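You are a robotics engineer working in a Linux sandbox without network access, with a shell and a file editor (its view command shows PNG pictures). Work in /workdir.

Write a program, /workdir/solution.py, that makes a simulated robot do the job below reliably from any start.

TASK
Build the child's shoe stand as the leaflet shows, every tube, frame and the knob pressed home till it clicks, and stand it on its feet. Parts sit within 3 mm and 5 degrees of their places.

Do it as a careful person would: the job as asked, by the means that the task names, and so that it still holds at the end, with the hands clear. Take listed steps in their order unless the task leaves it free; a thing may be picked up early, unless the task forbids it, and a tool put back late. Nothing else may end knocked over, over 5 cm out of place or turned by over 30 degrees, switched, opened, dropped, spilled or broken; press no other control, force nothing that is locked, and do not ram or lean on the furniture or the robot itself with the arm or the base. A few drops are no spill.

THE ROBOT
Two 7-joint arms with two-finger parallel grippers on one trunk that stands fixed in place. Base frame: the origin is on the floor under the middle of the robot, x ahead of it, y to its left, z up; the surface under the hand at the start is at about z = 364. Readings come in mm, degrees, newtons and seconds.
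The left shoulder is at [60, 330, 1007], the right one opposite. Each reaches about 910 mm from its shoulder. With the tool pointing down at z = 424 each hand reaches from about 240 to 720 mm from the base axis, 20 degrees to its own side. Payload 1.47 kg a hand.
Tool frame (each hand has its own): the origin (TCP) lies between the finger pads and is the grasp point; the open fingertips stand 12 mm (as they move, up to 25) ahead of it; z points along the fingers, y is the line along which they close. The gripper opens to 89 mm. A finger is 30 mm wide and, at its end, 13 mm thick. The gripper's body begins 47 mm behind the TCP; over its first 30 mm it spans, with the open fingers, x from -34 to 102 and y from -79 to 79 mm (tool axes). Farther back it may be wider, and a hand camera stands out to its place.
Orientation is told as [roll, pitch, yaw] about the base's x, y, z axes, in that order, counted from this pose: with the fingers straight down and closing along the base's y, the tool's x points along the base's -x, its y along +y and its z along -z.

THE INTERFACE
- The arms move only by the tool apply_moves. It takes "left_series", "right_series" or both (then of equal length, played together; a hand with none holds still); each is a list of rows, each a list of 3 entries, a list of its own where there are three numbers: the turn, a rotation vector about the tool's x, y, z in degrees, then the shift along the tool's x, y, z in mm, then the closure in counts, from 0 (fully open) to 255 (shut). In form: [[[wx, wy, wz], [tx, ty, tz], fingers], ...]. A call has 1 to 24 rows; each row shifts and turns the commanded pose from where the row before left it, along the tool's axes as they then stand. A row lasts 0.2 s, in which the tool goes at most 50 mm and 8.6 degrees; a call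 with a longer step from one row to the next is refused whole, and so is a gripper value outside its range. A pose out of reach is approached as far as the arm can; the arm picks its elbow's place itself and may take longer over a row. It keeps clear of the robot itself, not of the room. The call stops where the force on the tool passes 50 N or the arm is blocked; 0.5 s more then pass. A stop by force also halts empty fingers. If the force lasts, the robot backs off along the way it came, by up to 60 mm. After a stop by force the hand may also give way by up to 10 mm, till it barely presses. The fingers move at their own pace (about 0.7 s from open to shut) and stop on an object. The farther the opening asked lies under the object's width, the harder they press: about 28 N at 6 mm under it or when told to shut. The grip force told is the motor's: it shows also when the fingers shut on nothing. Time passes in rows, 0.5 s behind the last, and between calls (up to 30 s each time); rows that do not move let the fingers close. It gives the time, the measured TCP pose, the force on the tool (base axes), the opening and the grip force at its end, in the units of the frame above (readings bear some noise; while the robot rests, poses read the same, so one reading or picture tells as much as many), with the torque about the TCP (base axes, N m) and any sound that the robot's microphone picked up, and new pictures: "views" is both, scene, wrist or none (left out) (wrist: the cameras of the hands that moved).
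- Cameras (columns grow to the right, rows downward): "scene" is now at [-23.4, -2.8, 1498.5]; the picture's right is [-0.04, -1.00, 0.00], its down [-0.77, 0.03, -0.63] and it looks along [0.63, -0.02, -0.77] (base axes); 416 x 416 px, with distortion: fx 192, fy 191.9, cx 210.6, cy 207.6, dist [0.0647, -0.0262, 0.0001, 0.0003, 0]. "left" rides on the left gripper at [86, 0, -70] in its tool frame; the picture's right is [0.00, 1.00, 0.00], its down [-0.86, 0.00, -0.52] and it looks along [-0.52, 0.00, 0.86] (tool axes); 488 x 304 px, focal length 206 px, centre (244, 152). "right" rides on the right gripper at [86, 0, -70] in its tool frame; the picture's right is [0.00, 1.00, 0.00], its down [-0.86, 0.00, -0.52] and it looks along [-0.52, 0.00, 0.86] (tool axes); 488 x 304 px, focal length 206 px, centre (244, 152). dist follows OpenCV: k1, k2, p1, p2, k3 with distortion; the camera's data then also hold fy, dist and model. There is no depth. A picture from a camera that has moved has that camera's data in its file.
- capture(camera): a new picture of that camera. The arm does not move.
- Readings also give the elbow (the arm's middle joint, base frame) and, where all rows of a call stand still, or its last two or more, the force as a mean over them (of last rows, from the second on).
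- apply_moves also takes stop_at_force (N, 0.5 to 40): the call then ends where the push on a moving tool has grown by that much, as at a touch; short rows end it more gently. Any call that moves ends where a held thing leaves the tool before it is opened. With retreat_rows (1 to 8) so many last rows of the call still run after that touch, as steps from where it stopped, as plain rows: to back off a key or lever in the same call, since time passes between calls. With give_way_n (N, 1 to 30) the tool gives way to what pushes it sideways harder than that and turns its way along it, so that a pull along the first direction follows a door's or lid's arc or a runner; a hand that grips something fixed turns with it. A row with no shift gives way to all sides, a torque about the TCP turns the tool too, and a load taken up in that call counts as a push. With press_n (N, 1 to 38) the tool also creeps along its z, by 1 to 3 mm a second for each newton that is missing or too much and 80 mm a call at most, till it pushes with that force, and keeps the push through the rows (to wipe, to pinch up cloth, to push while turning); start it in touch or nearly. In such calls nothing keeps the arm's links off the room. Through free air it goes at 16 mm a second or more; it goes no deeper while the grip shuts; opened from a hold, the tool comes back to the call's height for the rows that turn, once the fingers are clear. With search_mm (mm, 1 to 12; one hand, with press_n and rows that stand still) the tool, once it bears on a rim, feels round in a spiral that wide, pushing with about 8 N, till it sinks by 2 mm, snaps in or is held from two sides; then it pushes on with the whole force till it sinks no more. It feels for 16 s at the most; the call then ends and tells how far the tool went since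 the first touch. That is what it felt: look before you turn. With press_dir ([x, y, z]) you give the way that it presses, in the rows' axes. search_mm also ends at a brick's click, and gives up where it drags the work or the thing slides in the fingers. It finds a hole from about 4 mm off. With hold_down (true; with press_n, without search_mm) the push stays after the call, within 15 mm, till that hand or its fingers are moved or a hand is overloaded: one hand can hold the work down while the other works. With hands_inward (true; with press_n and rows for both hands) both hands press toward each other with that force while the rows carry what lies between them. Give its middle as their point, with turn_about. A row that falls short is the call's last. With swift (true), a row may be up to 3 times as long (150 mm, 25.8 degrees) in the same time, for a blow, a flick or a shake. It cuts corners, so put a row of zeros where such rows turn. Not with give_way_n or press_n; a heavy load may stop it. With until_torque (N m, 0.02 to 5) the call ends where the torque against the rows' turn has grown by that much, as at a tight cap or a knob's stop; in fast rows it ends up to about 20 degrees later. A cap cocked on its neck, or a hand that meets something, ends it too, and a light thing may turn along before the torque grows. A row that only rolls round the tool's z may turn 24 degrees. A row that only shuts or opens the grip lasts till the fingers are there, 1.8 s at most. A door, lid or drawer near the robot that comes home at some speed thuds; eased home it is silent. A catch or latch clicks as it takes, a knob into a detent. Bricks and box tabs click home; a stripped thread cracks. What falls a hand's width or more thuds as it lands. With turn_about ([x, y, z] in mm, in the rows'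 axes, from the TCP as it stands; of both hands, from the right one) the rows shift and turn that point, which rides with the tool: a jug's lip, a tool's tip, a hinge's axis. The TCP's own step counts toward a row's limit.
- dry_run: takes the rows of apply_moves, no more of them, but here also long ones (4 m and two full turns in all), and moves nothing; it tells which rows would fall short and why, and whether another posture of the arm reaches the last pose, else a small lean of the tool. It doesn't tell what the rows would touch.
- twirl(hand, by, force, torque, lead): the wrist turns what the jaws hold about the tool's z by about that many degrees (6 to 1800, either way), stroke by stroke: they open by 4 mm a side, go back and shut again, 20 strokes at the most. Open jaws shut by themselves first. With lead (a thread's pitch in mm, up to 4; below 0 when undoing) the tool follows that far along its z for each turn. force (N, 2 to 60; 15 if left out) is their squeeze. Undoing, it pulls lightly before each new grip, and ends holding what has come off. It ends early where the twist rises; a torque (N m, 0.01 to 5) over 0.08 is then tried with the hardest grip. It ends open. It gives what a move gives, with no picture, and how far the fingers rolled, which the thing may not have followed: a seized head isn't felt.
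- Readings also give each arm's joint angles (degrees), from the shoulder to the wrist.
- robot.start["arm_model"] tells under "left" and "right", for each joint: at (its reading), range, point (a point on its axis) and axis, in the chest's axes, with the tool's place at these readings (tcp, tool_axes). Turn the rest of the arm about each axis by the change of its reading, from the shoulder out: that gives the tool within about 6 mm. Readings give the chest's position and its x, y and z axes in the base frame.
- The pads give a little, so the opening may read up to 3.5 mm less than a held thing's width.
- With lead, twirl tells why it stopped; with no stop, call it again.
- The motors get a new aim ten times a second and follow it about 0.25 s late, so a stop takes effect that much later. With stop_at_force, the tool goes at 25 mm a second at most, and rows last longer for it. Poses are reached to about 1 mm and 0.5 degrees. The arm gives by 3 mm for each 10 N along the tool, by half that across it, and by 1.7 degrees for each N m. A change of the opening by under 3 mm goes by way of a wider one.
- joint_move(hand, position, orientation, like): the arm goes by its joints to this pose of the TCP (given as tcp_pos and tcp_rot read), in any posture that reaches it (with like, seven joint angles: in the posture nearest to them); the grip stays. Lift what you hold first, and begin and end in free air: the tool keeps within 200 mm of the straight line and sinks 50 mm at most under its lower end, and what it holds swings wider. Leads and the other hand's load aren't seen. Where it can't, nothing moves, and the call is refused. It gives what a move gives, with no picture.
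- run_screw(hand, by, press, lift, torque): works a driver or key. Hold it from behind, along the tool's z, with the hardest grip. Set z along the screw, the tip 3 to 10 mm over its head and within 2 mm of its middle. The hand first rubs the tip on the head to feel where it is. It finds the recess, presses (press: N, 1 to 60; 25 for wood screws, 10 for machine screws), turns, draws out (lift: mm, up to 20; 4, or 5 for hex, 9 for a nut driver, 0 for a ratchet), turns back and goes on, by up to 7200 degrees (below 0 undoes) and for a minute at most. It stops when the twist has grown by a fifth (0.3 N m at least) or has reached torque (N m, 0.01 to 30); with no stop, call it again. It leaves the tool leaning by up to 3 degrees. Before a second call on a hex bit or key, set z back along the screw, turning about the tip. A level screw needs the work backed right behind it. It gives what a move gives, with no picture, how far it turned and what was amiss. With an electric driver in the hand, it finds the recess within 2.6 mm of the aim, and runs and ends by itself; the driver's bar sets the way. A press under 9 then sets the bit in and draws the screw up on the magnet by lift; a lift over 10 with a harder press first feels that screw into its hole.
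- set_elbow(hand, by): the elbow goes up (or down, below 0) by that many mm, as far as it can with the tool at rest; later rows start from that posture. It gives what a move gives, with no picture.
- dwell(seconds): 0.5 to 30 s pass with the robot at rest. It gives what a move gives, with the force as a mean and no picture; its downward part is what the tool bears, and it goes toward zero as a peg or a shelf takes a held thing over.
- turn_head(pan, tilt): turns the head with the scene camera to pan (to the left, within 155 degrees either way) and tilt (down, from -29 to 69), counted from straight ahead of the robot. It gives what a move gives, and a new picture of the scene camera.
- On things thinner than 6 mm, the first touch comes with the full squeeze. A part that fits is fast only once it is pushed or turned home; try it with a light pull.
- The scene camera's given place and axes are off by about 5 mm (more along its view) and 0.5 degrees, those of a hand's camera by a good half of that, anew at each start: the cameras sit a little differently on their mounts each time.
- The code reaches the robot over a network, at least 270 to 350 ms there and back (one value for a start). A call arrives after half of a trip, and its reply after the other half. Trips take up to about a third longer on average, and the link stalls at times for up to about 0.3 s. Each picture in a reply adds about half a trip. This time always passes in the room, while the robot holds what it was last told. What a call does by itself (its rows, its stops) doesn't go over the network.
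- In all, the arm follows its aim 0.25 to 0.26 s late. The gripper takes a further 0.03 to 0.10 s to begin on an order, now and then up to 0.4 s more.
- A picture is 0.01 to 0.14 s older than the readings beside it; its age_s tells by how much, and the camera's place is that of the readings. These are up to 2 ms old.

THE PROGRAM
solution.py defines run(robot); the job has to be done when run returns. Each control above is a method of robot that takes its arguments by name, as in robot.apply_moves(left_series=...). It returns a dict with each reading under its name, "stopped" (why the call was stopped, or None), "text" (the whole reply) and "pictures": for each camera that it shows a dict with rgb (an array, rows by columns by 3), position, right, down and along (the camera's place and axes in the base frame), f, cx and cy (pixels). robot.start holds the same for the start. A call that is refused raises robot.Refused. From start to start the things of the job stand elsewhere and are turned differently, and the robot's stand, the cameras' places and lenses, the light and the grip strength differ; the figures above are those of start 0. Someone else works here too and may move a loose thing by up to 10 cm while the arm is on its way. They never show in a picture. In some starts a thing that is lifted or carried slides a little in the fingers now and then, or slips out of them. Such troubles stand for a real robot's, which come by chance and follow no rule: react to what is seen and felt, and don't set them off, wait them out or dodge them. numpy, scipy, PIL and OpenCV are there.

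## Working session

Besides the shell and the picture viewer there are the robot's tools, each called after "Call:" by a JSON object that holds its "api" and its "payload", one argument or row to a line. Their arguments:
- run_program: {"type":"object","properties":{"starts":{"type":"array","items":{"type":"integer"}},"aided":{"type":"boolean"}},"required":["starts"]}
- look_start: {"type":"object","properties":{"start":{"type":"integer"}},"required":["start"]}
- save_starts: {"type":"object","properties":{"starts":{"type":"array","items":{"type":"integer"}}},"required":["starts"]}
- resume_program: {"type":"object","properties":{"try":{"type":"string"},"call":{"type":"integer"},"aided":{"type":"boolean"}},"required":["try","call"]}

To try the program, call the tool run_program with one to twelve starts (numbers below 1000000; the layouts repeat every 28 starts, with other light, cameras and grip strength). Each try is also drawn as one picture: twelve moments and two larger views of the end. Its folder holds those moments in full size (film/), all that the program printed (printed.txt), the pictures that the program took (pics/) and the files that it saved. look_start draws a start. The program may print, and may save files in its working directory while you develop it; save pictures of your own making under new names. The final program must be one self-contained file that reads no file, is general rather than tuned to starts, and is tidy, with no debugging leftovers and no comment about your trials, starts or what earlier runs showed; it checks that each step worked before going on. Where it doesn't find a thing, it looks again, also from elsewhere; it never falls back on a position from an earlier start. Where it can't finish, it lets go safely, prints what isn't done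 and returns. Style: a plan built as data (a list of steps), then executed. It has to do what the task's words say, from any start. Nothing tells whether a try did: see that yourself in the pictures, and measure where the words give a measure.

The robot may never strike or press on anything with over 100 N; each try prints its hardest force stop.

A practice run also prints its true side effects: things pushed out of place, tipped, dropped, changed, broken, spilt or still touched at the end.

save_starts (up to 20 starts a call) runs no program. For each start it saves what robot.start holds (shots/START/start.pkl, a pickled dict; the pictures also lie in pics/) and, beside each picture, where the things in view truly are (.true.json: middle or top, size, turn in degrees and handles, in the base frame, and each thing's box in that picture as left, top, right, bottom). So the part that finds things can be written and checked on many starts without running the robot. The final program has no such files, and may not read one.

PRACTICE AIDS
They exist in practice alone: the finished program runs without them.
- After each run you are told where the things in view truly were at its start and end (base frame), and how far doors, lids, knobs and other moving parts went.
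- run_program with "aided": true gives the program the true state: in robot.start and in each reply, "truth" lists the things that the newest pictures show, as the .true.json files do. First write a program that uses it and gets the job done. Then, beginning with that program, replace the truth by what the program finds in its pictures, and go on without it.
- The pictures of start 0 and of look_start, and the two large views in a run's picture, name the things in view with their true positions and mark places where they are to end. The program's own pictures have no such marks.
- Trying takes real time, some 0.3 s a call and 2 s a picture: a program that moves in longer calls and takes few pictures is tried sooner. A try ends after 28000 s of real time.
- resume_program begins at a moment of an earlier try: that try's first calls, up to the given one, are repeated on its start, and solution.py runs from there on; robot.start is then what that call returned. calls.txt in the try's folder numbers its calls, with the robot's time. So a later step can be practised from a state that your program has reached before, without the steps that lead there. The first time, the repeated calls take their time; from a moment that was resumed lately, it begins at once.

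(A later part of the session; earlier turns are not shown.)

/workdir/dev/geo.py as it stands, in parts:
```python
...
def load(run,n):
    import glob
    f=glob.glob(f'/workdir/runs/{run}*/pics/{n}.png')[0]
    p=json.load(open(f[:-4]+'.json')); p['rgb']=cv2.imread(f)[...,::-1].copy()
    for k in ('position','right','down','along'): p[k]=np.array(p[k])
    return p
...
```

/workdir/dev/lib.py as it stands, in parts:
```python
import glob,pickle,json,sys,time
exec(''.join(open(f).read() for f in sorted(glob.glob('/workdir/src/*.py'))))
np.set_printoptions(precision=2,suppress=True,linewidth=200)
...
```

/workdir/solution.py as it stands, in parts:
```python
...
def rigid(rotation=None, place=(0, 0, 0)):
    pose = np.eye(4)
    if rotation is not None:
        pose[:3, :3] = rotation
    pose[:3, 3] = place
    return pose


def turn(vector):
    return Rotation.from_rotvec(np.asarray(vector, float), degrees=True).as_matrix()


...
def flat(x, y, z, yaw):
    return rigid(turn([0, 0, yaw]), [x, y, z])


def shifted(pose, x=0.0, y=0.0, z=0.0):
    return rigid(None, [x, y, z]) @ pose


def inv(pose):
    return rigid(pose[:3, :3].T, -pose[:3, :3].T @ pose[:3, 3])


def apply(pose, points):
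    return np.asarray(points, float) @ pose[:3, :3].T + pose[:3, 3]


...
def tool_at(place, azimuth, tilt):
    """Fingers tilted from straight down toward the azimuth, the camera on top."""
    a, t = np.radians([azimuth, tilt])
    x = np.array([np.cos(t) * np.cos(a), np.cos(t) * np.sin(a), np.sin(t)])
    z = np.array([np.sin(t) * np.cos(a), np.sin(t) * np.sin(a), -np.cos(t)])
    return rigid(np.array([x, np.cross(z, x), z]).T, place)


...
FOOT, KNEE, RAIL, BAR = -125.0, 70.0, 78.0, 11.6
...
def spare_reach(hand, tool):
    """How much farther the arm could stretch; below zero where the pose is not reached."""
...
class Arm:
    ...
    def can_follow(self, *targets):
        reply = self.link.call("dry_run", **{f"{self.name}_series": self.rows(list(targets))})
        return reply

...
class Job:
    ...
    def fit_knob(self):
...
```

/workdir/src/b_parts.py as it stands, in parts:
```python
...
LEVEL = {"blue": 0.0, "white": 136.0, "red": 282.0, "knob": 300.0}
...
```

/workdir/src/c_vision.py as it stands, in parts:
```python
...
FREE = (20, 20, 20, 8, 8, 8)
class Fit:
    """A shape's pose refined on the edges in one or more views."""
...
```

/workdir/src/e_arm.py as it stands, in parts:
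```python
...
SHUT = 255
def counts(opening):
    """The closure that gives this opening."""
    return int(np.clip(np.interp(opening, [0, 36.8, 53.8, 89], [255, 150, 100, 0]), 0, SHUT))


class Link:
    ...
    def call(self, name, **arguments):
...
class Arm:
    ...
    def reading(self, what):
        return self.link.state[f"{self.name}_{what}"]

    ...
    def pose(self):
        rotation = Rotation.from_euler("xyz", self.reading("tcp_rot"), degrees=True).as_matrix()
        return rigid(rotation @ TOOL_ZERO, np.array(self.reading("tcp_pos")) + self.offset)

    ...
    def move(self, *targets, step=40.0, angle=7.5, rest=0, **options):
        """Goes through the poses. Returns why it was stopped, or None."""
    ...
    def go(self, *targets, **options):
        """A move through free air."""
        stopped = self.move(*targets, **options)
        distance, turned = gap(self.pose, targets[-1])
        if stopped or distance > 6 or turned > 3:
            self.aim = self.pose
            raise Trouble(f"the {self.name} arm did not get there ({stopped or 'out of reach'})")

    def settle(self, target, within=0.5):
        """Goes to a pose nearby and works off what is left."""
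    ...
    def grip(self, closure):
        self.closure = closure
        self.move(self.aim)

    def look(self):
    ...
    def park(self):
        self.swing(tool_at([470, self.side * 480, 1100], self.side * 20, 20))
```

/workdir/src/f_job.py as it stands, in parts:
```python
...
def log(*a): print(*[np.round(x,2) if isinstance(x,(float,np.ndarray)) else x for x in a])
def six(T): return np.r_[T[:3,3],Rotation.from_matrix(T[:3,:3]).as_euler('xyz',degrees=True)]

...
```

```bash
cd /workdir; ls runs runs/007_start0 runs/007_start0/pics | head -120; cat runs/007_start0/printed.txt | cut -c1-220 | head -150
```

```text
runs:
002_start1
004_start0
005_start0
006_start0
007_start0

runs/007_start0:
calls.txt
film
film.png
log.pkl
pics
printed.txt
solution.py
state0.pkl
state104.pkl
state121.pkl
state167.pkl
state184.pkl
state199.pkl
state21.pkl
state216.pkl
state233.pkl
state250.pkl
state296.pkl
state314.pkl
state44.pkl
state59.pkl
state74.pkl
state89.pkl

runs/007_start0/pics:
000_left.json
000_left.png
000_right.json
000_right.png
000_scene.json
000_scene.png
004_scene.json
004_scene.png
007_left.json
007_left.png
010_left.json
010_left.png
013_left.json
013_left.png
016_left.json
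016_left.png
020_right.json
020_right.png
023_right.json
023_right.png
025_right.json
025_right.png
028_right.json
028_right.png
033_left.json
033_left.png
045_left.json
045_left.png
047_left.json
047_left.png
057_left.json
057_left.png
058_left.json
058_left.png
061_left.json
061_left.png
068_left.json
068_left.png
079_left.json
079_left.png
086_left.json
086_left.png
097_left.json
097_left.png
104_left.json
104_left.png
115_left.json
115_left.png
124_left.json
124_left.png
132_left.json
132_left.png
141_left.json
141_left.png
152_left.json
152_left.png
163_left.json
163_left.png
165_left.json
165_left.png
175_left.json
175_left.png
203_right.json
203_right.png
212_right.json
212_right.png
221_right.json
221_right.png
230_right.json
230_right.png
238_right.json
238_right.png
247_right.json
247_right.png
256_right.json
256_right.png
265_right.json
265_right.png
275_right.json
275_right.png
283_right.json
283_right.png
293_right.json
293_right.png
303_right.json
303_right.png
306_right.json
== ('survey',) call 0 t 0.0 0
calib left [-3.39  1.05  1.84 -0.16  0.23  0.51] 1.26 {'blue': [(302, 0.94), (336, 0.76), (244, 0.84), (330, 0.95)], 'white': [(334, 0.95), (82, 0.92), (263, 0.94), (290, 0.96)], 'red': [(116, 0.89), (236, 0.98)], 'left'
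calib left [-3.51  1.02  1.89 -0.16  0.26  0.56] 0.23 {'blue': [(292, 0.95), (380, 0.84), (280, 0.92), (344, 0.98)], 'white': [(346, 0.97), (276, 0.98), (299, 0.97)], 'red': [(125, 0.95), (242, 0.99)], 'left': [(118, 0.9
calib right [ 0.97  1.32  0.64 -0.21 -0.03 -0.01] 1.23 {'blue': [(304, 0.99), (386, 0.86), (253, 0.94), (322, 0.93)], 'white': [(189, 0.98), (245, 0.98)], 'red': [(336, 0.9), (172, 0.87), (283, 0.92)], 'right': [(122, 0.
calib right [ 0.99  1.3   0.71 -0.21 -0.03 -0.01] 0.23 {'blue': [(296, 0.99), (405, 0.9), (254, 0.94), (326, 0.96)], 'white': [(187, 0.99), (249, 1.0)], 'red': [(336, 0.9), (181, 0.92), (293, 0.95)], 'right': [(122, 0.98
{'blue': [671.9, 4.0, -90.1], 'white': [820.4, 243.6, -90.1], 'red': [845.5, -313.9, -100.7], 'left': [619.0, 269.2, -88.5], 'right': [642.3, -266.4, -94.5], 'knob': [670.3, -396.4, 0.0]}
== ('lay_blue',) call 21 t 62.0 87
plan left [35.   -0.32 30.15] 90.0 4
seen [671.33   3.72 740.     0.    -0.   -90.16] 464 0.89
{'stopped': None, 'text': 'every row is in reach', 'every row is in reach': ''}
None touch at -2.77 [-0.2 -0.1  1.7]
closed 11.9 [-0.3 -0.2  0.3] [-0.21  0.49  1.49  0.19 -0.    0.03]
in hand [-0.19 -0.43 -0.59 -0.07 -0.02  0.08] 538 0.93 11.9
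in hand [-0.2  -0.54 -0.72 -0.17  0.01  0.1 ] 471 0.81 11.9
down stopped in row 6 (left hand): the force on the tool changed by as much as was asked; the commanded pose now lies on the row's line, as far along as the tool got [-1.41  1.2  -0.8   0.03  0.01  0.13] [ 0.4 -0.5 -0.1]
placed [-1.24  2.07 -0.4  -0.1  -0.17  0.01] 461 0.87
== ('fit_tube', 'blue', 'left', 0) call 44 t 97.1 146
board [ 0.37 -0.5  -0.06] 162 0.94 tilt 25
  base [ 0.47 -0.66 -0.14] 127 0.92 13.0
   # 57 ['heard: snap']
  in 0 stopped in row 9 (left hand): the force on the tool changed by as much as was asked; the commanded pose now lies on the row's line, as far along as the tool got [0.76 0.19 0.12] [ 0.8 -0.3  1.2] 1
== ('fit_tube', 'blue', 'left', 1) call 59 t 123.2 181
board [-0.39 -0.52 -0.24] 127 0.91 tilt 25
  base [-0.36 -0.75  0.41] 217 0.78 13.0
   # 72 ['heard: snap']
  in 1 stopped in row 9 (left hand): the force on the tool changed by as much as was asked; the commanded pose now lies on the row's line, as far along as the tool got [-0.12 -1.29 -0.36] [0.9 0.5 0.3] 1
== ('fit_tube', 'blue', 'left', 2) call 74 t 146.0 216
board [-0.35  0.02  0.23] 142 0.95 tilt 25
  base [-1.83  1.17 -0.56] 298 0.86 12.6
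   # 87 ['heard: snap']
  in 2 stopped in row 8 (left hand): the force on the tool changed by as much as was asked; the commanded pose now lies on the row's line, as far along as the tool got [-0.15 -0.36  0.96] [-0.7 -1.  -0.4] 1
== ('fit_tube', 'blue', 'left', 3) call 89 t 169.0 249
board [ 0.12  0.27 -0.08] 134 1.0 tilt 25
  base [-1.48 -0.24  0.05] 348 0.81 12.7
   # 102 ['heard: snap']
  in 3 stopped in row 9 (left hand): the force on the tool changed by as much as was asked; the commanded pose now lies on the row's line, as far along as the tool got [-0.14 -0.77 -0.03] [0.7 0.1 1.5] 1
== ('fit_tube', 'blue', 'left', 4) call 104 t 192.1 284
board [-0.2  -0.27  0.21] 165 0.96 tilt 25
  base [-0.41  0.13 -0.14] 393 0.81 18.2
   # 119 ['heard: snap']
  in 4 stopped in row 9 (left hand): the force on the tool changed by as much as was asked; the commanded pose now lies on the row's line, as far along as the tool got [ 0.1  -0.84 -0.78] [ 0.4 -0.6 -0.4] 1
== ('fit_frame', 'white') call 121 t 220.1 327
plan left [35.   -0.64 30.54] 90.0 4
seen [819.92 243.32 740.     0.    -0.   -90.2 ] 473 0.98
{'stopped': None, 'text': 'every row is in reach', 'every row is in reach': ''}
stopped in row 4 (left hand): the force on the tool changed by as much as was asked; the commanded pose now lies on the row's line, as far along as the tool got touch at -2.58 [-0.4 -0.6  0.5]
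closed 12.2 [0.  0.5 0.2] [-0.61 -0.93  0.36  0.23  0.2  -0.28]
in hand [-1.46 -0.11 -0.2  -0.   -0.01  0.18] 478 0.86 12.2
in hand [-1.83 -0.09 -0.17 -0.17  0.14  0.18] 517 0.93 12.2
base [-0.74  0.57 -0.    0.   -0.    0.22] 222 0.85
   # 138 ['heard: snap']
down stopped in row 8 (left hand): the force on the tool changed by as much as was asked; the commanded pose now lies on the row's line, as far along as the tool got [-0.13  0.54 -0.44 -0.07  0.04 -0.09] [ 1.1 -1.3 -1.8]
down stopped in row 4 (left hand): the force on the tool changed by as much as was asked; the commanded pose now lies on the row's line, as far along as the tool got [-0.58  0.91 -0.39 -0.07  0.14 -0.05] [0.6 0.7 0.7] ['
down stopped in row 4 (left hand): the force on the tool changed by as much as was asked; the commanded pose now lies on the row's line, as far along as the tool got [-0.98  0.76 -0.49  0.03  0.14 -0.05] [0.8 0.4 0.7] ['
down stopped in row 4 (left hand): the force on the tool changed by as much as was asked; the commanded pose now lies on the row's line, as far along as the tool got [-0.93  0.79 -0.54  0.03  0.05 -0.09] [-0.2  0.4  0.9]
placed [-0.87  0.09 -0.15 -0.36 -0.03 -0.01] 460 0.95
press (-80, 25) 20 stopped in row 8 (left hand): the force on the tool changed by as much as was asked; the commanded pose now lies on the row's line, as far along as the tool got [-0.17 -0.13  9.65] [ 0.8  0.4 -0.2] 0 [
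press (-80, -25) 20 None [-0.27 -0.83 -1.55] [-3.5  1.3 12.1] 0 ['snap']
press (35, 25) 10 stopped in row 7 (left hand): the force on the tool changed by as much as was asked; the commanded pose now lies on the row's line, as far along as the tool got [ 0.04 -0.06 12.35] [-0.3  1.2  0.4] 0 ['
press (35, -25) 10 None [ 0.64 -0.35 -1.55] [-3.   2.7 15.4] 0 ['snap']
press (97, 26) 10 None [ 0.47 -0.96 -1.65] [-3.6  2.1 14.9] 0 ['snap']
== ('fit_tube', 'white', 'right', 1) call 167 t 297.8 465
board [0.14 0.17 0.13] 133 0.93 tilt 35
  base [-6.29 -0.38  0.35] 69 0.93 12.9
   # 182 ['heard: snap']
  in 1 None [-0.09 -0.18 -1.26] [-0.7  0.1  8.3] 1
== ('fit_tube', 'white', 'right', 0) call 184 t 327.1 514
board [ 0.43 -1.12 -0.12] 105 0.91 tilt 30
  base [ 0.56 -0.13  0.09] 126 0.64 12.7
   # 197 ['heard: snap']
  in 0 stopped in row 9 (right hand): the force on the tool changed by as much as was asked; the commanded pose now lies on the row's line, as far along as the tool got [-0.63 -0.25  1.23] [-0.4 -0.2  1.4] 1
== ('fit_tube', 'white', 'right', 3) call 199 t 352.0 554
board [-0.28 -0.71  0.17] 128 0.95 tilt 25
  base [-0.49 -0.09  0.38] 242 0.79 12.9
   # 214 ['heard: snap']
  in 3 stopped in row 9 (right hand): the force on the tool changed by as much as was asked; the commanded pose now lies on the row's line, as far along as the tool got [-0.2   0.21  0.59] [-1.3 -0.4  0.1] 1
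== ('fit_tube', 'white', 'right', 2) call 216 t 380.9 607
board [0.07 0.43 0.07] 128 1.0 tilt 25
  base [ 0.16 -0.32 -0.24] 262 0.65 12.8
   # 231 ['heard: snap']
  in 2 stopped in row 8 (right hand): the force on the tool changed by as much as was asked; the commanded pose now lies on the row's line, as far along as the tool got [-0.02  0.58  1.42] [-0.5 -0.4  0.5] 1
== ('fit_tube', 'white', 'right', 4) call 233 t 407.9 664
board [-0.12  0.32 -0.13] 153 0.97 tilt 25
  base [-0.83 -0.96  0.12] 322 0.72 17.9
   # 248 ['heard: snap']
  in 4 stopped in row 9 (right hand): the force on the tool changed by as much as was asked; the commanded pose now lies on the row's line, as far along as the tool got [-1.4  -0.16  3.83] [-0.4 -0.1  1.3] 1
== ('fit_frame', 'red') call 250 t 434.5 713
plan right [-13.23 -78.    30.67] 180.0 5
seen [ 844.71 -313.83  740.     -0.     -0.   -100.76] 374 0.85
{'stopped': None, 'text': 'every row is in reach', 'every row is in reach': ''}
stopped in row 4 (right hand): the force on the tool changed by as much as was asked; the commanded pose now lies on the row's line, as far along as the tool got touch at -1.35 [-0.5  0.2  0.6]
closed 12.1 [ 1.  -0.5  0.1] [ 0.52  0.29 -0.55 -0.17 -0.2  -0.05]
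in hand [-0.05  0.27 -0.23  1.13 -0.23 -0.29] 370 0.96 12.1
in hand [-0.11  0.37 -0.72  0.86 -0.04 -0.21] 367 0.95 12.1
base [ 1.4   0.41 -0.   -0.    0.    0.17] 121 0.72
   # 269 ['heard: snap']
down stopped in row 8 (right hand): the force on the tool changed by as much as was asked; the commanded pose now lies on the row's line, as far along as the tool got [ 0.09 -0.17 -1.49  0.53 -0.04  0.35] [-0.3  0.5 -1.6
down stopped in row 5 (right hand): the force on the tool changed by as much as was asked; the commanded pose now lies on the row's line, as far along as the tool got [-0.28 -0.4  -2.    0.12 -0.24  0.34] [ 0.  -0.7  0.3
down stopped in row 5 (right hand): the force on the tool changed by as much as was asked; the commanded pose now lies on the row's line, as far along as the tool got [-0.21 -0.48 -2.    0.12 -0.24  0.44] [-0.3 -0.8  1.2
down stopped in row 5 (right hand): the force on the tool changed by as much as was asked; the commanded pose now lies on the row's line, as far along as the tool got [-0.14 -0.61 -2.03  0.12 -0.14  0.34] [-0.6 -0.2 -0.3
placed [ 0.14 -0.55 -0.68  0.08 -0.1   0.36] 409 0.92
press (-80, 25) 30 None [-0.48 -0.69  0.57] [-0.9 -0.9 12.5] 0 ['snap']
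press (-80, -25) 35 None [ 0.8  -0.42  0.84] [-3.5 -3.6 10.5] 0 ['snap']
press (35, 25) 10 None [-0.11 -0.55  0.89] [-2.5 -2.7 15.7] 0 ['snap']
press (35, -25) 15 None [0.4  0.65 0.89] [-0.7 -0.3 13. ] 0 ['snap']
press (97, 26) 10 None [0.22 0.38 0.49] [-2.8 -3.2 15.8] 0 ['snap']
== ('fit_knob',) call 296 t 511.9 879
knob [ 2.39 -4.46  0.    0.   -0.   -0.  ] 0 0
0.0
  base [ 0.25 -0.7   0.57] 455 0.92 0.0
  in stopped in row 8 (right hand): the force on the tool changed by as much as was asked; the commanded pose now lies on the row's line, as far along as the tool got [ 0.1  -0.32  6.17] [-0.1 -0.5  1.1] 0
end 314
```

View /workdir/start0/pics/000_scene.png

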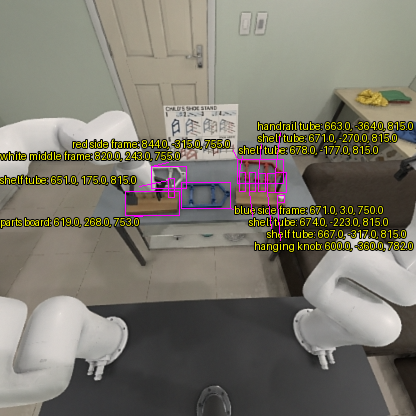

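```bash
cd /workdir; cat dev/show.py; ls runs/007_start0/pics | grep png | tail -12; python dev/show.py dev/a.png 1.5 2 runs/007_start0/pics/020_right.png runs/007_start0/pics/023_right.png runs/007_start0/pics/025_right.png runs/007_start0/pics/028_right.png; tail -25 runs/007_start0/calls.txt | cut -c1-150
```

```text
import sys,cv2,numpy as np
# show.py out scale cols files...
out,sc,cols=sys.argv[1],float(sys.argv[2]),int(sys.argv[3])
ims=[]
for f in sys.argv[4:]:
    im=cv2.imread(f)

    im=cv2.resize(im,None,fx=sc,fy=sc,interpolation=cv2.INTER_CUBIC)
    cv2.putText(im,f.split('/')[-1],(3,12),0,0.45,(0,255,255),1); ims.append(im)
H=max(i.shape[0] for i in ims);W=max(i.shape[1] for i in ims)
ims=[np.pad(i,((0,H-i.shape[0]),(0,W-i.shape[1]),(0,0))) for i in ims]
while len(ims)%cols: ims.append(np.zeros((H,W,3),np.uint8))
cv2.imwrite(out,np.vstack([np.hstack(ims[i:i+cols]) for i in range(0,len(ims),cols)]))
247_right.png
256_right.png
265_right.png
275_right.png
283_right.png
293_right.png
303_right.png
306_right.png
317_right.png
342_right.png
349_right.png
357_right.png
290 501.8 s apply_moves
291 504.2 s apply_moves
292 505.6 s apply_moves
293 507.0 s apply_moves
294 508.2 s apply_moves
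295 510.7 s apply_moves
296 511.9 s apply_moves
297 516.6 s apply_moves
298 517.0 s capture
299 518.9 s apply_moves
300 520.0 s apply_moves
301 521.0 s apply_moves
302 522.1 s apply_moves
303 523.6 s apply_moves
304 528.4 s apply_moves
305 528.8 s capture
306 531.0 s apply_moves
307 532.1 s apply_moves
308 533.2 s apply_moves
309 535.6 s apply_moves
310 537.1 s apply_moves
311 538.5 s apply_moves
312 538.9 s capture
313 541.6 s apply_moves
314 543.8 s joint_move
```

View /workdir/dev/a.png

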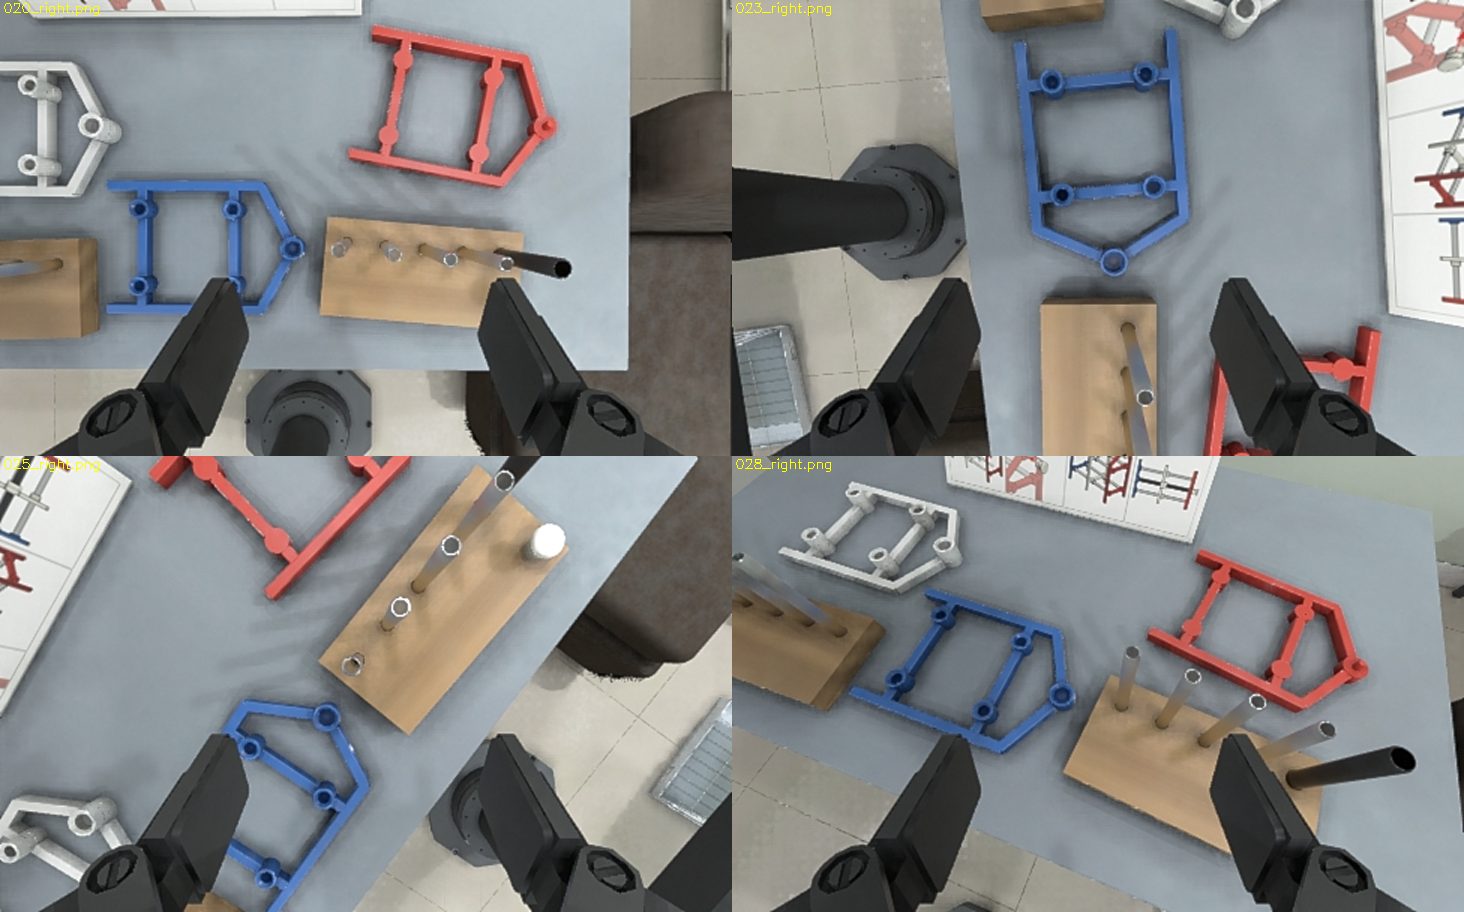

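```bash
cd /workdir; cat dev/geo.py; python - <<'E'
import pickle,numpy as np
s=pickle.load(open('shots/0/start.pkl','rb'))
m=s['arm_model']
for h in ('left',):
    print(m[h].keys() if isinstance(m[h],dict) else type(m[h]))
    for k,v in m[h].items(): 
        if isinstance(v,list) and isinstance(v[0],dict):
            for j in v: print(j)
        else: print(k,v)
print([k for k in s.keys()])
L=pickle.load(open('runs/007_start0/log.pkl','rb'))
for n,name,k,r in L:
    if n in (1,2,4,30,46,56,180,255,268,314):
        h='left' if ('left_series' in k or k.get('hand')=='left') else 'right'
        if h+'_tcp_pos' in r: print(n,h,r[h+'_tcp_pos'],r[h+'_tcp_rot'],r[h+'_joint angles'],r[h+'_elbow'])
print(L[56][3]['text'])
E
```

```text
import numpy as np, cv2, pickle, json
def ray(p,u,v):
    K=np.array([[p['f'],0,p['cx']],[0,p.get('fy',p['f']),p['cy']],[0,0,1]])
    d=p.get('dist',np.zeros(5))
    x,y=cv2.undistortPoints(np.array([[[u,v]]],float),K,np.array(d,float))[0,0]
    return np.array(p['right'])*x+np.array(p['down'])*y+np.array(p['along'])
def hit(p,u,v,z):
    r=ray(p,u,v); o=np.array(p['position']); return o+r*(z-o[2])/r[2]
def load(run,n):
    import glob
    f=glob.glob(f'/workdir/runs/{run}*/pics/{n}.png')[0]
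    p=json.load(open(f[:-4]+'.json')); p['rgb']=cv2.imread(f)[...,::-1].copy()
    for k in ('position','right','down','along'): p[k]=np.array(p[k])
    return p
def proj(p,X):
    d=np.asarray(X,float)-p['position']; z=d@p['along']
    x=d@p['right']/z; y=d@p['down']/z
    if 'dist' in p:
        k=p['dist']; r2=x*x+y*y; g=1+k[0]*r2+k[1]*r2*r2; x=x*g; y=y*g
    return np.stack([p['cx']+p['f']*x,p['cy']+p.get('fy',p['f'])*y],-1)
def rect(p,c,yaw,z,ur,vr,s=3):
    u,v=np.meshgrid(np.arange(ur[0],ur[1],1/s),np.arange(vr[1],vr[0],-1/s))
    a=np.radians(yaw); X=np.stack([c[0]+u*np.cos(a)-v*np.sin(a),c[1]+u*np.sin(a)+v*np.cos(a),z+0*u],-1)
    m=(proj(p,X)-0.5).astype(np.float32)
    im=cv2.remap(p['rgb'],m[...,0],m[...,1],cv2.INTER_CUBIC)[...,::-1].copy()
    for k in range(int(np.ceil(ur[0]/10))*10,ur[1],10):
        x=int((k-ur[0])*s); im[::4,x]=(0,255,255) if k%50==0 else (200,200,200)
        if k%50==0: cv2.putText(im,str(k),(x,10),0,0.4,(0,255,255))
    for k in range(int(np.ceil(vr[0]/10+.01))*10,vr[1],10):
        y=int((vr[1]-k)*s); im[y,::4]=(0,255,255) if k%50==0 else (200,200,200)
        if k%50==0: cv2.putText(im,str(k),(0,y),0,0.4,(0,255,255))
    return im
dict_keys(['at', 'range', 'point', 'axis', 'slides', 'tcp', 'tool_axes'])
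at [80.73, -26.72, -56.08, 126.84, -23.34, 70.44, -144.08]
range [[-175.0, 175.0], [-116.0, 118.0], [-175.0, 175.0], [-3.0, 181.0], [-175.0, 175.0], [-95.0, 178.0], [-175.0, 175.0]]
point [[60.0, 330.0, 0.0], [60.0, 330.0, 0.0], [38.8, 460.0, 261.7], [86.0, 441.2, 274.9], [384.7, 262.8, 227.3], [384.7, 262.8, 227.3], [446.2, 218.2, 130.3]]
axis [[0.0, 0.0, -1.0], [0.9869, 0.1611, 0.0], [0.0725, -0.4438, -0.8932], [0.4313, 0.8214, -0.3731], [-0.7632, 0.5528, 0.3347], [0.5867, 0.8098, 0.0002], [-0.0002, -0.0001, 1.0]]
slides [False, False, False, False, False, False, False]
tcp [446.3, 218.2, -19.5]
tool_axes [[-1.0, 0.0, -0.0002], [0.0, 1.0, 0.0001], [0.0002, 0.0001, -1.0]]
['stopped', 'text', 'clock', 'left_tcp_pos', 'left_tcp_rot', 'left_force', 'left_ft_torque', 'left_opening', 'left_gripper_force', 'left_joint angles', 'left_elbow', 'right_tcp_pos', 'right_tcp_rot', 'right_force', 'right_ft_torque', 'right_opening', 'right_gripper_force', 'right_joint angles', 'right_elbow', 'chest position', 'chest axes', 'head pan, tilt', 'pictures', 'arm_model']
1 left [469.7, 479.8, 1099.5] [0.2, 19.9, -159.9] [-19.5, -23.8, -0.5, 125.0, 0.0, 59.0, 0.0] [-9.1, 305.8, 1296.3]
2 right [470.0, -479.5, 1100.4] [0.2, 20.1, 159.9] [-18.1, -23.9, -1.5, 125.1, -1.1, 58.7, 0.9] [-7.1, -308.3, 1297.0]
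4 left [661.0, 183.6, 1037.6] [-0.1, 31.1, 179.9] [-5.3, 7.5, 21.8, 108.4, -18.6, 35.7, 27.8] [147.7, 320.9, 1292.1]
30 left [671.1, -33.0, 770.1] [-0.1, 20.0, 179.8] [19.6, 52.7, 18.2, 78.9, -40.6, 38.5, 58.3] [301.5, 225.7, 1145.5]
56 left [725.7, -47.9, 892.8] [0.2, 25.2, 150.2] [7.5, 53.2, 36.3, 67.4, -38.6, 44.3, 18.1] [313.3, 263.8, 1150.6]
180 right [734.7, 46.8, 1037.3] [0.1, 35.0, -150.7] [8.9, 40.9, 32.3, 66.9, -29.2, 43.5, 14.0] [277.7, -267.6, 1199.0]
255 right [769.7, -287.4, 777.9] [-0.3, 34.7, -101.0] [-26.0, 68.0, 38.4, 60.1, -0.7, 56.6, -88.4] [332.1, -427.3, 1079.5]
268 right [666.4, 78.1, 1070.8] [-0.3, 34.6, -179.0] [26.0, 33.2, 20.5, 67.5, -38.7, 57.8, 54.0] [233.7, -226.2, 1225.5]
314 right [469.6, -480.4, 1099.8] [-0.1, 20.1, 160.0] [-24.6, -24.0, 3.6, 125.1, 2.2, 58.7, -1.8] [-2.2, -298.2, 1297.1]
clock: 120.3
left_tcp_pos: [726.4, -48.3, 875.7]
left_tcp_rot: [0.2, 25.5, 150.3]
left_force: [0.8, -0.3, 1.2]
left_ft_torque: [-0.04, 0.01, -0.02]
left_opening: 13.0
left_gripper_force: 28.1
left_joint angles: [6.8, 54.9, 37.2, 68.1, -41.4, 42.5, 19.8]
left_elbow: [318.9, 265.6, 1140.1]
right_tcp_pos: [469.3, -480.2, 1100.3]
right_tcp_rot: [0.1, 20.0, 160.1]
right_force: [-0.9, -0.6, 0.5]
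right_ft_torque: [-0.01, -0.03, -0.02]
right_opening: 89.0
right_gripper_force: 0.1
right_joint angles: [-25.2, -24.0, 4.1, 125.0, 2.3, 59.0, -2.0]
right_elbow: [-3.9, -296.1, 1297.8]
left joints allow a turn about the tool's z of: [200.0, -190.0]
chest position: [-0.1, -0.1, 1006.9]
chest axes: [[1.0, 0.0, 0.0001], [0.0, 1.0, 0.0], [-0.0001, 0.0, 1.0]]
head pan, tilt: [0.0, 45.0]
heard: snap
stopped in row 9 (left hand): the force on the tool changed by as much as was asked; the commanded pose now lies on the row's line, as far along as the tool got
```

```bash
cd /workdir; mkdir -p dev/old; cp -r src dev/old/src007; cat > dev/x1.py <<'E'

STATE = __STATE__
import pickle,base64
class Rec:
    def __init__(s,robot): s.r=robot; s.log=[]; s.start=robot.start; s.Refused=robot.Refused; s.n=0
    def __getattr__(s,name):
        f=getattr(s.r,name)
        def g(**k):
            s.n+=1
            r=f(**k); s.log.append((s.n,name,k,r))
            if 'heard' in r['text']: print('   #',s.n,[l for l in r['text'].split('\n') if 'heard' in l])
            return r
        return g
def stand_way(base,end_x,lift=1.0):
    pivot=apply(base,[FOOT,0,0]); way=[]
    for a in np.linspace(0,90,16):
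        x=min(pivot[0],end_x+300*(1-np.sin(np.radians(a))))
        way.append(rigid(base[:3,:3]@turn([0,-a,0]),[x,pivot[1],pivot[2]+lift*(0<a<90)])@rigid(None,[-FOOT,0,0]))
    return way
def run(robot):
    rec=Rec(robot); job=Job(rec)
    st=pickle.loads(base64.b64decode(STATE))
    for h,e in st.pop('eyes').items():
        a=job.arms[h]; a.eye.error,a.eye.tint,a.offset,a.closure=e; a.aim=a.pose
    job.__dict__.update(st)
    try:
        job.poses['knob']=flat(600,-360,767,0)
        job.fit_knob()
        print('knob done',rec.n)
        base=job.poses['blue']
        way=stand_way(base,560)
        for hand in ('left','right'):
            arm=job.arms[hand]; ok=[]
            for w in (190,115):
              for az in (10,25,40):
                for tilt in (85,95,105):
                    g=tool_at(apply(base,[110,0,w]),-arm.side*az,tilt); held=inv(base)@g
                    pre=g@rigid(None,[0,0,-70])
                    T=[shifted(pre,z=120),pre]+[p@held for p in way]
                    r=arm.can_follow(*T)
                    print(hand,w,az,tilt,round(spare_reach(hand,T[-1])),r['text'][:330].replace('\n',' | '))
                    if r['text'].startswith('every row'): ok.append((w,az,tilt))
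            break
    finally: pickle.dump(rec.log,open('log.pkl','wb'))
E
cat > dev/mk.py <<'E'
import sys,glob,base64
# mk.py wrapper [state.pkl]
src=''.join(open(f).read() for f in sorted(glob.glob('/workdir/src/*.py')))
w=open(sys.argv[1]).read()
w=w.replace('__STATE__',repr(base64.b64encode(open(sys.argv[2],'rb').read()).decode()) if len(sys.argv)>2 else 'None')
open('/workdir/solution.py','w').write(src+w)
E
python dev/mk.py dev/x1.py runs/007_start0/state296.pkl; python -m py_compile solution.py
```

```text
(no output)
```

Call:
{"api": "resume_program", "payload": {
  "try": "007_start0",
  "call": 296
}}

```text
start 0: the program ran to its end; ended at 543 s after 37 calls; force stops 0; side effects: none; picture: runs/008_start0/film.png
truly, at the start (base frame, mm): blue side frame middle [671.0, 3.0, 750.0], turned -90.0 degrees; shelf tube middle [651.0, 175.0, 815.0], turned -88.0 degrees; shelf tube middle [650.0, 222.0, 815.0], turned -88.0 degrees; shelf tube middle [648.0, 269.0, 815.0], turned -88.0 degrees; shelf tube middle [647.0, 316.0, 815.0], turned -88.0 degrees; handrail tube middle [646.0, 363.0, 815.0], turned -88.0 degrees; white middle frame middle [820.0, 243.0, 755.0], turned -90.0 degrees; shelf tube middle [678.0, -177.0, 815.0], turned -95.0 degrees; shelf tube middle [674.0, -223.0, 815.0], turned -95.0 degrees; shelf tube middle [671.0, -270.0, 815.0], turned -95.0 degrees; shelf tube middle [667.0, -317.0, 815.0], turned -95.0 degrees; handrail tube middle [663.0, -364.0, 815.0], turned -95.0 degrees; red side frame middle [844.0, -315.0, 755.0], turned -101.0 degrees; hanging knob middle [600.0, -360.0, 782.0], turned -34.0 degrees; parts board middle [619.0, 268.0, 753.0], turned -88.0 degrees
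truly, at the end (base frame, mm): blue side frame middle [656.0, -1.0, 750.0], turned -179.0 degrees; shelf tube middle [737.0, -47.0, 818.0], turned -118.0 degrees; shelf tube middle [735.0, 49.0, 818.0], turned -111.0 degrees; shelf tube middle [622.0, -49.0, 818.0], turned -122.0 degrees; shelf tube middle [620.0, 47.0, 818.0], turned -115.0 degrees; handrail tube middle [546.0, -3.0, 818.0], turned -123.0 degrees; white middle frame middle [656.0, -1.0, 891.0], turned -179.0 degrees; shelf tube middle [735.0, 49.0, 964.0], turned -59.0 degrees; shelf tube middle [737.0, -47.0, 964.0], turned -53.0 degrees; shelf tube middle [620.0, 47.0, 964.0], turned -55.0 degrees; shelf tube middle [622.0, -49.0, 964.0], turned -62.0 degrees; handrail tube middle [546.0, -3.0, 964.0], turned -53.0 degrees; red side frame middle [656.0, -1.0, 1037.0], turned -179.0 degrees; hanging knob middle [546.0, -3.0, 1055.0], turned -9.0 degrees; parts board middle [618.0, 268.0, 753.0], turned -89.0 degrees; parts board middle [641.0, -268.0, 753.0], turned -95.0 degrees
 in row 9 (right hand): the force on the tool changed by as much as was asked; the commanded pose now lies on the row's line, as far along as the tool got [ 0.12 -0.45  1.58] [ 0.7 -0.2  1.6] 1
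knob done 19
left 190 10 85 -83 left hand would fall short: row 17, 18 (row 17: the arm is stretched; short by 24.0 mm and 5.0 degrees; no clear posture reaches the last pose from here; it does with the tool turned by [-21.0, -21.0, 6.0] degrees about the base axes)
left 190 10 95 -42 left hand would fall short: row 18 (row 18: the arm is stretched; short by 26.0 mm and 5.0 degrees; no clear posture reaches the last pose from here; it does with the tool turned by [0.0, -30.0, 5.0] degrees about the base axes)
left 190 10 105 -3 every row is in reach
left 190 25 85 -56 left hand would fall short: row 17, 18 (row 17: the arm is stretched; short by 5.0 mm and 1.0 degrees; no clear posture reaches the last pose from here; it does with the tool turned by [0.0, -27.0, 13.0] degrees about the base axes)
left 190 25 95 -15 left hand would fall short: row 18 (row 18: the arm is stretched; short by 4.0 mm and 1.0 degrees; no clear posture reaches the last pose from here; it does with the tool turned by [0.0, -14.0, 6.0] degrees about the base axes)
left 190 25 105 24 every row is in reach
left 190 40 85 -33 left hand would fall short: row 18 (row 18: the arm is stretched; short by 20.0 mm and 4.0 degrees; no clear posture reaches the last pose from here; it does with the tool turned by [0.0, -23.0, 19.0] degrees about the base axes)
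left 190 40 95 8 every row is in reach
left 190 40 105 46 every row is in reach
left 115 10 85 -17 left hand would fall short: row 18 (row 18: the arm is stretched; short by 6.0 mm and 1.0 degrees; no clear posture reaches the last pose from here; it does with the tool turned by [0.0, -15.0, 3.0] degrees about the base axes)
left 115 10 95 23 every row is in reach
left 115 10 105 62 every row is in reach
left 115 25 85 13 every row is in reach
left 115 25 95 53 left hand would fall short: row 16, 17, 18 (row 16: joint 7 at its end (1 is at the shoulder); short by 13.0 mm and 4.0 degrees; another posture of the arm reaches the last pose)
left 115 25 105 91 left hand would fall short: row 13 (row 13: the arm can't take that pose from this posture; short by 3.0 mm and 2.0 degrees; another posture of the arm reaches the last pose)
left 115 40 85 38 every row is in reach
left 115 40 95 79 every row is in reach
left 115 40 105 116 every row is in reach
```

```bash
cd /workdir; cat runs/008_start0/printed.txt | head -8 | cut -c1-250; grep -n joint_move runs/008_start0/calls.txt | tail -2; tail -2 runs/008_start0/calls.txt; python - <<'E'
s=open('/workdir/dev/x1.py').read()
i=s.index("        job.poses['knob']"); j=s.index("    finally")
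s=s[:i]+'''        job.fit_knob() if False else None
        arm=job.arms['left']
        base=job.poses['blue']=flat(656,-1,740,-179)
        way=stand_way(base,565)
        w,az,tilt=190,25,105
        g=tool_at(apply(base,[110,0,w]),-arm.side*az,tilt); held=inv(base)@g
        pre=g@rigid(None,[0,0,-70])
        arm.closure=counts(50)
        arm.go(shifted(pre,z=120),pre)
        v=arm.look()
        for c in ('blue','white','red'):
            f=Fit([v],c,shifted(base,z=LEVEL[c])); log(c,six(inv(shifted(base,z=LEVEL[c]))@f.pose),f.count,f.share)
        arm.settle(g); arm.grip(SHUT); log(arm.opening,arm.force,arm.reading('ft_torque'))
        for i in range(0,15,3):
            arm.go(*[p@held for p in way[i+1:i+4]],step=25,angle=4)
            log(i,arm.opening,arm.force,arm.reading('ft_torque'),arm.reading('joint angles'),six(inv(arm.aim)@arm.pose))
            v=arm.look()
            for c in ('red',):
                p=arm.pose@inv(held)@flat(0,0,LEVEL[c],0)
                f=Fit([v],c,p,FREE); log(c,six(inv(p)@f.pose),f.count,f.share)
        log(arm.move(shifted(arm.aim,z=-10),step=3,stop_at_force=4),arm.pose[:3,3]-(way[-1]@held)[:3,3],arm.force)
        arm.grip(counts(50))
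        arm.go(arm.pose@rigid(None,[0,0,-70]))
        arm.look()
        arm.park()
        job.link.call('capture',camera='scene')
'''+s[j:]
open('/workdir/dev/x2.py','w').write(s)
E
python dev/mk.py dev/x2.py runs/007_start0/state314.pkl
```

```text
knob [ 1.71  1.01 -0.   -0.    0.    0.  ] 26 0.84
26.8
  base [-2.33 -0.28  0.17] 460 0.92 26.8
   # 14 ['heard: snap']
  in stopped in row 9 (right hand): the force on the tool changed by as much as was asked; the commanded pose now lies on the row's line, as far along as the tool got [ 0.12 -0.45  1.58] [ 0.7 -0.2  1.6] 1
knob done 19
left 190 10 85 -83 left hand would fall short: row 17, 18 (row 17: the arm is stretched; short by 24.0 mm and 5.0 degrees; no clear posture reaches the last pose from here; it does with the tool turned by [-21.0, -21.0, 6.0] degrees about the base ax
left 190 10 95 -42 left hand would fall short: row 18 (row 18: the arm is stretched; short by 26.0 mm and 5.0 degrees; no clear posture reaches the last pose from here; it does with the tool turned by [0.0, -30.0, 5.0] degrees about the base axes)
167:167 291.7 s joint_move
315:315 536.1 s joint_move
332 542.7 s dry_run
333 543.1 s dry_run
```

```bash
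cd /workdir; sed -i "s/        job.fit_knob() if False else None/        job.poses['knob']=flat(600,-360,767,0); job.fit_knob(); job.poses.pop('knob',None)/" dev/x2.py; python dev/mk.py dev/x2.py runs/007_start0/state296.pkl
```

```text
(no output)
```

Call:
{"api": "resume_program", "payload": {
  "try": "007_start0",
  "call": 296
}}

```text
start 0: the program ran to its end; ended at 572 s after 40 calls; force stops 0; side effects: none; picture: runs/009_start0/film.png
truly, at the start (base frame, mm): blue side frame middle [671.0, 3.0, 750.0], turned -90.0 degrees; shelf tube middle [651.0, 175.0, 815.0], turned -88.0 degrees; shelf tube middle [650.0, 222.0, 815.0], turned -88.0 degrees; shelf tube middle [648.0, 269.0, 815.0], turned -88.0 degrees; shelf tube middle [647.0, 316.0, 815.0], turned -88.0 degrees; handrail tube middle [646.0, 363.0, 815.0], turned -88.0 degrees; white middle frame middle [820.0, 243.0, 755.0], turned -90.0 degrees; shelf tube middle [678.0, -177.0, 815.0], turned -95.0 degrees; shelf tube middle [674.0, -223.0, 815.0], turned -95.0 degrees; shelf tube middle [671.0, -270.0, 815.0], turned -95.0 degrees; shelf tube middle [667.0, -317.0, 815.0], turned -95.0 degrees; handrail tube middle [663.0, -364.0, 815.0], turned -95.0 degrees; red side frame middle [844.0, -315.0, 755.0], turned -101.0 degrees; hanging knob middle [600.0, -360.0, 782.0], turned -34.0 degrees; parts board middle [619.0, 268.0, 753.0], turned -88.0 degrees
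truly, at the end (base frame, mm): blue side frame middle [574.0, 1.0, 865.0], turned 117.0 degrees; shelf tube middle [643.0, -46.0, 785.0], turned -89.0 degrees; shelf tube middle [641.0, 50.0, 785.0], turned -89.0 degrees; shelf tube middle [643.0, -46.0, 900.0], turned -89.0 degrees; shelf tube middle [641.0, 50.0, 900.0], turned -89.0 degrees; handrail tube middle [642.0, 2.0, 975.0], turned -89.0 degrees; white middle frame middle [715.0, 3.0, 865.0], turned 111.0 degrees; shelf tube middle [787.0, 53.0, 785.0], turned -89.0 degrees; shelf tube middle [789.0, -43.0, 785.0], turned -89.0 degrees; shelf tube middle [787.0, 53.0, 900.0], turned -89.0 degrees; shelf tube middle [789.0, -43.0, 900.0], turned -89.0 degrees; handrail tube middle [788.0, 5.0, 975.0], turned -89.0 degrees; red side frame middle [861.0, 6.0, 865.0], turned -100.0 degrees; parts board middle [618.0, 268.0, 753.0], turned -89.0 degrees; parts board middle [641.0, -268.0, 753.0], turned -95.0 degrees
knob [ 1.7   1.01 -0.   -0.    0.    0.  ] 26 0.84
26.8
  base [-2.26 -0.33  0.23] 449 0.9 26.8
   # 14 ['heard: snap']
  in stopped in row 9 (right hand): the force on the tool changed by as much as was asked; the commanded pose now lies on the row's line, as far along as the tool got [-0.01  0.17  1.8 ] [-0.3 -0.4  1.3] 1
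blue [-0.32 -3.15 -0.   -0.    0.   -0.17] 96 0.56
white [-0.13 -2.35 -0.    0.    0.   -0.22] 135 0.5
red [-1.25 -1.79  0.   -0.    0.   -0.32] 91 0.62
17.3 [-0.1  0.6 -0.7] [-0.01, -0.02, 0.06]
0 17.3 [-0.6  0.7 -2.2] [-0.04, 0.12, 0.07] [84.5, 53.8, -60.9, 129.2, 9.9, -62.2, 49.2] [ 0.05 -0.75 -1.65  0.09 -0.24 -0.17]
red [-0.74 -0.99  0.36  0.62  0.7   1.46] 142 0.74
3 17.3 [-0.1 -1.1 -4.6] [-0.1, 0.3, -0.06] [87.2, 28.4, -65.3, 130.1, -14.0, -37.8, 51.6] [-0.42 -0.19 -0.26 -0.25 -0.57 -0.36]
red [-0.15 -1.71  1.06  0.5   1.15  2.12] 137 0.71
6 17.3 [ 0.4  0.6 -5. ] [0.0, 0.18, 0.01] [19.7, 11.9, 4.2, 116.7, -41.5, -6.4, 62.3] [ 0.06  0.11 -0.51  0.14 -0.18  0.26]
red [0.16 0.39 0.91 0.48 0.95 0.37] 137 0.72
9 17.3 [-0.2  0.4 -4.1] [-0.01, -0.01, -0.02] [-12.1, 27.4, 44.1, 98.1, -20.8, 21.6, 38.6] [-0.94  0.19 -1.16  0.04 -0.33 -0.05]
red [-0.07  0.11  0.8   0.72  0.92  0.68] 144 0.76
12 17.3 [ 0.2 -0.7 -4.6] [0.01, -0.17, -0.02] [-0.5, 51.5, 40.8, 59.2, -17.2, 52.3, 32.6] [-1.11 -0.06 -0.01  0.14  0.05  0.24]
red [-0.71  1.06  0.59  0.82  0.77  0.52] 142 0.75
stopped in row 4 (left hand): the force on the tool changed by as much as was asked; the commanded pose now lies on the row's line, as far along as the tool got [-0.73 -0.04 -1.13] [-0.3  0.4 -2.6]
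```

```bash
cd /workdir; cat runs/009_start0/printed.txt | cut -c1-250
```

```text
knob [ 1.7   1.01 -0.   -0.    0.    0.  ] 26 0.84
26.8
  base [-2.26 -0.33  0.23] 449 0.9 26.8
   # 14 ['heard: snap']
  in stopped in row 9 (right hand): the force on the tool changed by as much as was asked; the commanded pose now lies on the row's line, as far along as the tool got [-0.01  0.17  1.8 ] [-0.3 -0.4  1.3] 1
blue [-0.32 -3.15 -0.   -0.    0.   -0.17] 96 0.56
white [-0.13 -2.35 -0.    0.    0.   -0.22] 135 0.5
red [-1.25 -1.79  0.   -0.    0.   -0.32] 91 0.62
17.3 [-0.1  0.6 -0.7] [-0.01, -0.02, 0.06]
0 17.3 [-0.6  0.7 -2.2] [-0.04, 0.12, 0.07] [84.5, 53.8, -60.9, 129.2, 9.9, -62.2, 49.2] [ 0.05 -0.75 -1.65  0.09 -0.24 -0.17]
red [-0.74 -0.99  0.36  0.62  0.7   1.46] 142 0.74
3 17.3 [-0.1 -1.1 -4.6] [-0.1, 0.3, -0.06] [87.2, 28.4, -65.3, 130.1, -14.0, -37.8, 51.6] [-0.42 -0.19 -0.26 -0.25 -0.57 -0.36]
red [-0.15 -1.71  1.06  0.5   1.15  2.12] 137 0.71
6 17.3 [ 0.4  0.6 -5. ] [0.0, 0.18, 0.01] [19.7, 11.9, 4.2, 116.7, -41.5, -6.4, 62.3] [ 0.06  0.11 -0.51  0.14 -0.18  0.26]
red [0.16 0.39 0.91 0.48 0.95 0.37] 137 0.72
9 17.3 [-0.2  0.4 -4.1] [-0.01, -0.01, -0.02] [-12.1, 27.4, 44.1, 98.1, -20.8, 21.6, 38.6] [-0.94  0.19 -1.16  0.04 -0.33 -0.05]
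red [-0.07  0.11  0.8   0.72  0.92  0.68] 144 0.76
12 17.3 [ 0.2 -0.7 -4.6] [0.01, -0.17, -0.02] [-0.5, 51.5, 40.8, 59.2, -17.2, 52.3, 32.6] [-1.11 -0.06 -0.01  0.14  0.05  0.24]
red [-0.71  1.06  0.59  0.82  0.77  0.52] 142 0.75
stopped in row 4 (left hand): the force on the tool changed by as much as was asked; the commanded pose now lies on the row's line, as far along as the tool got [-0.73 -0.04 -1.13] [-0.3  0.4 -2.6]
```

View /workdir/runs/009_start0/film.png

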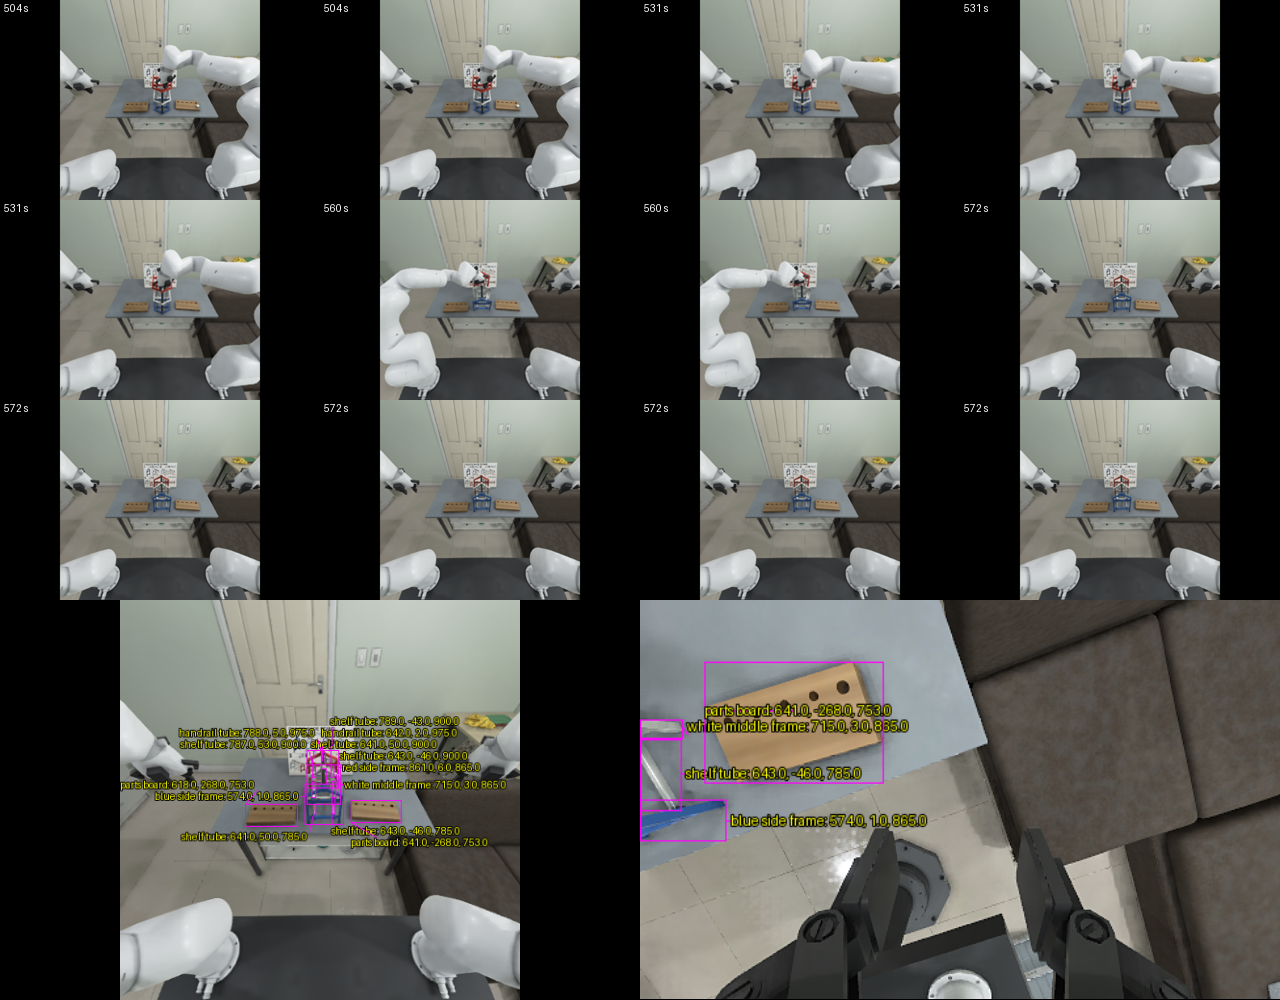

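```bash
cd /workdir; python - <<'E'
import cv2,numpy as np
fs=['068_left','086_left','104_left','124_left','141_left','212_right','230_right','247_right','265_right','283_right']
ims=[cv2.resize(cv2.imread(f'runs/007_start0/pics/{f}.png')[120:300,196:292],None,fx=3,fy=3,interpolation=cv2.INTER_CUBIC) for f in fs]
cv2.imwrite('dev/a.png',np.vstack([np.hstack(ims[:5]),np.hstack(ims[5:])]))
E
```

```text
(no output)
```

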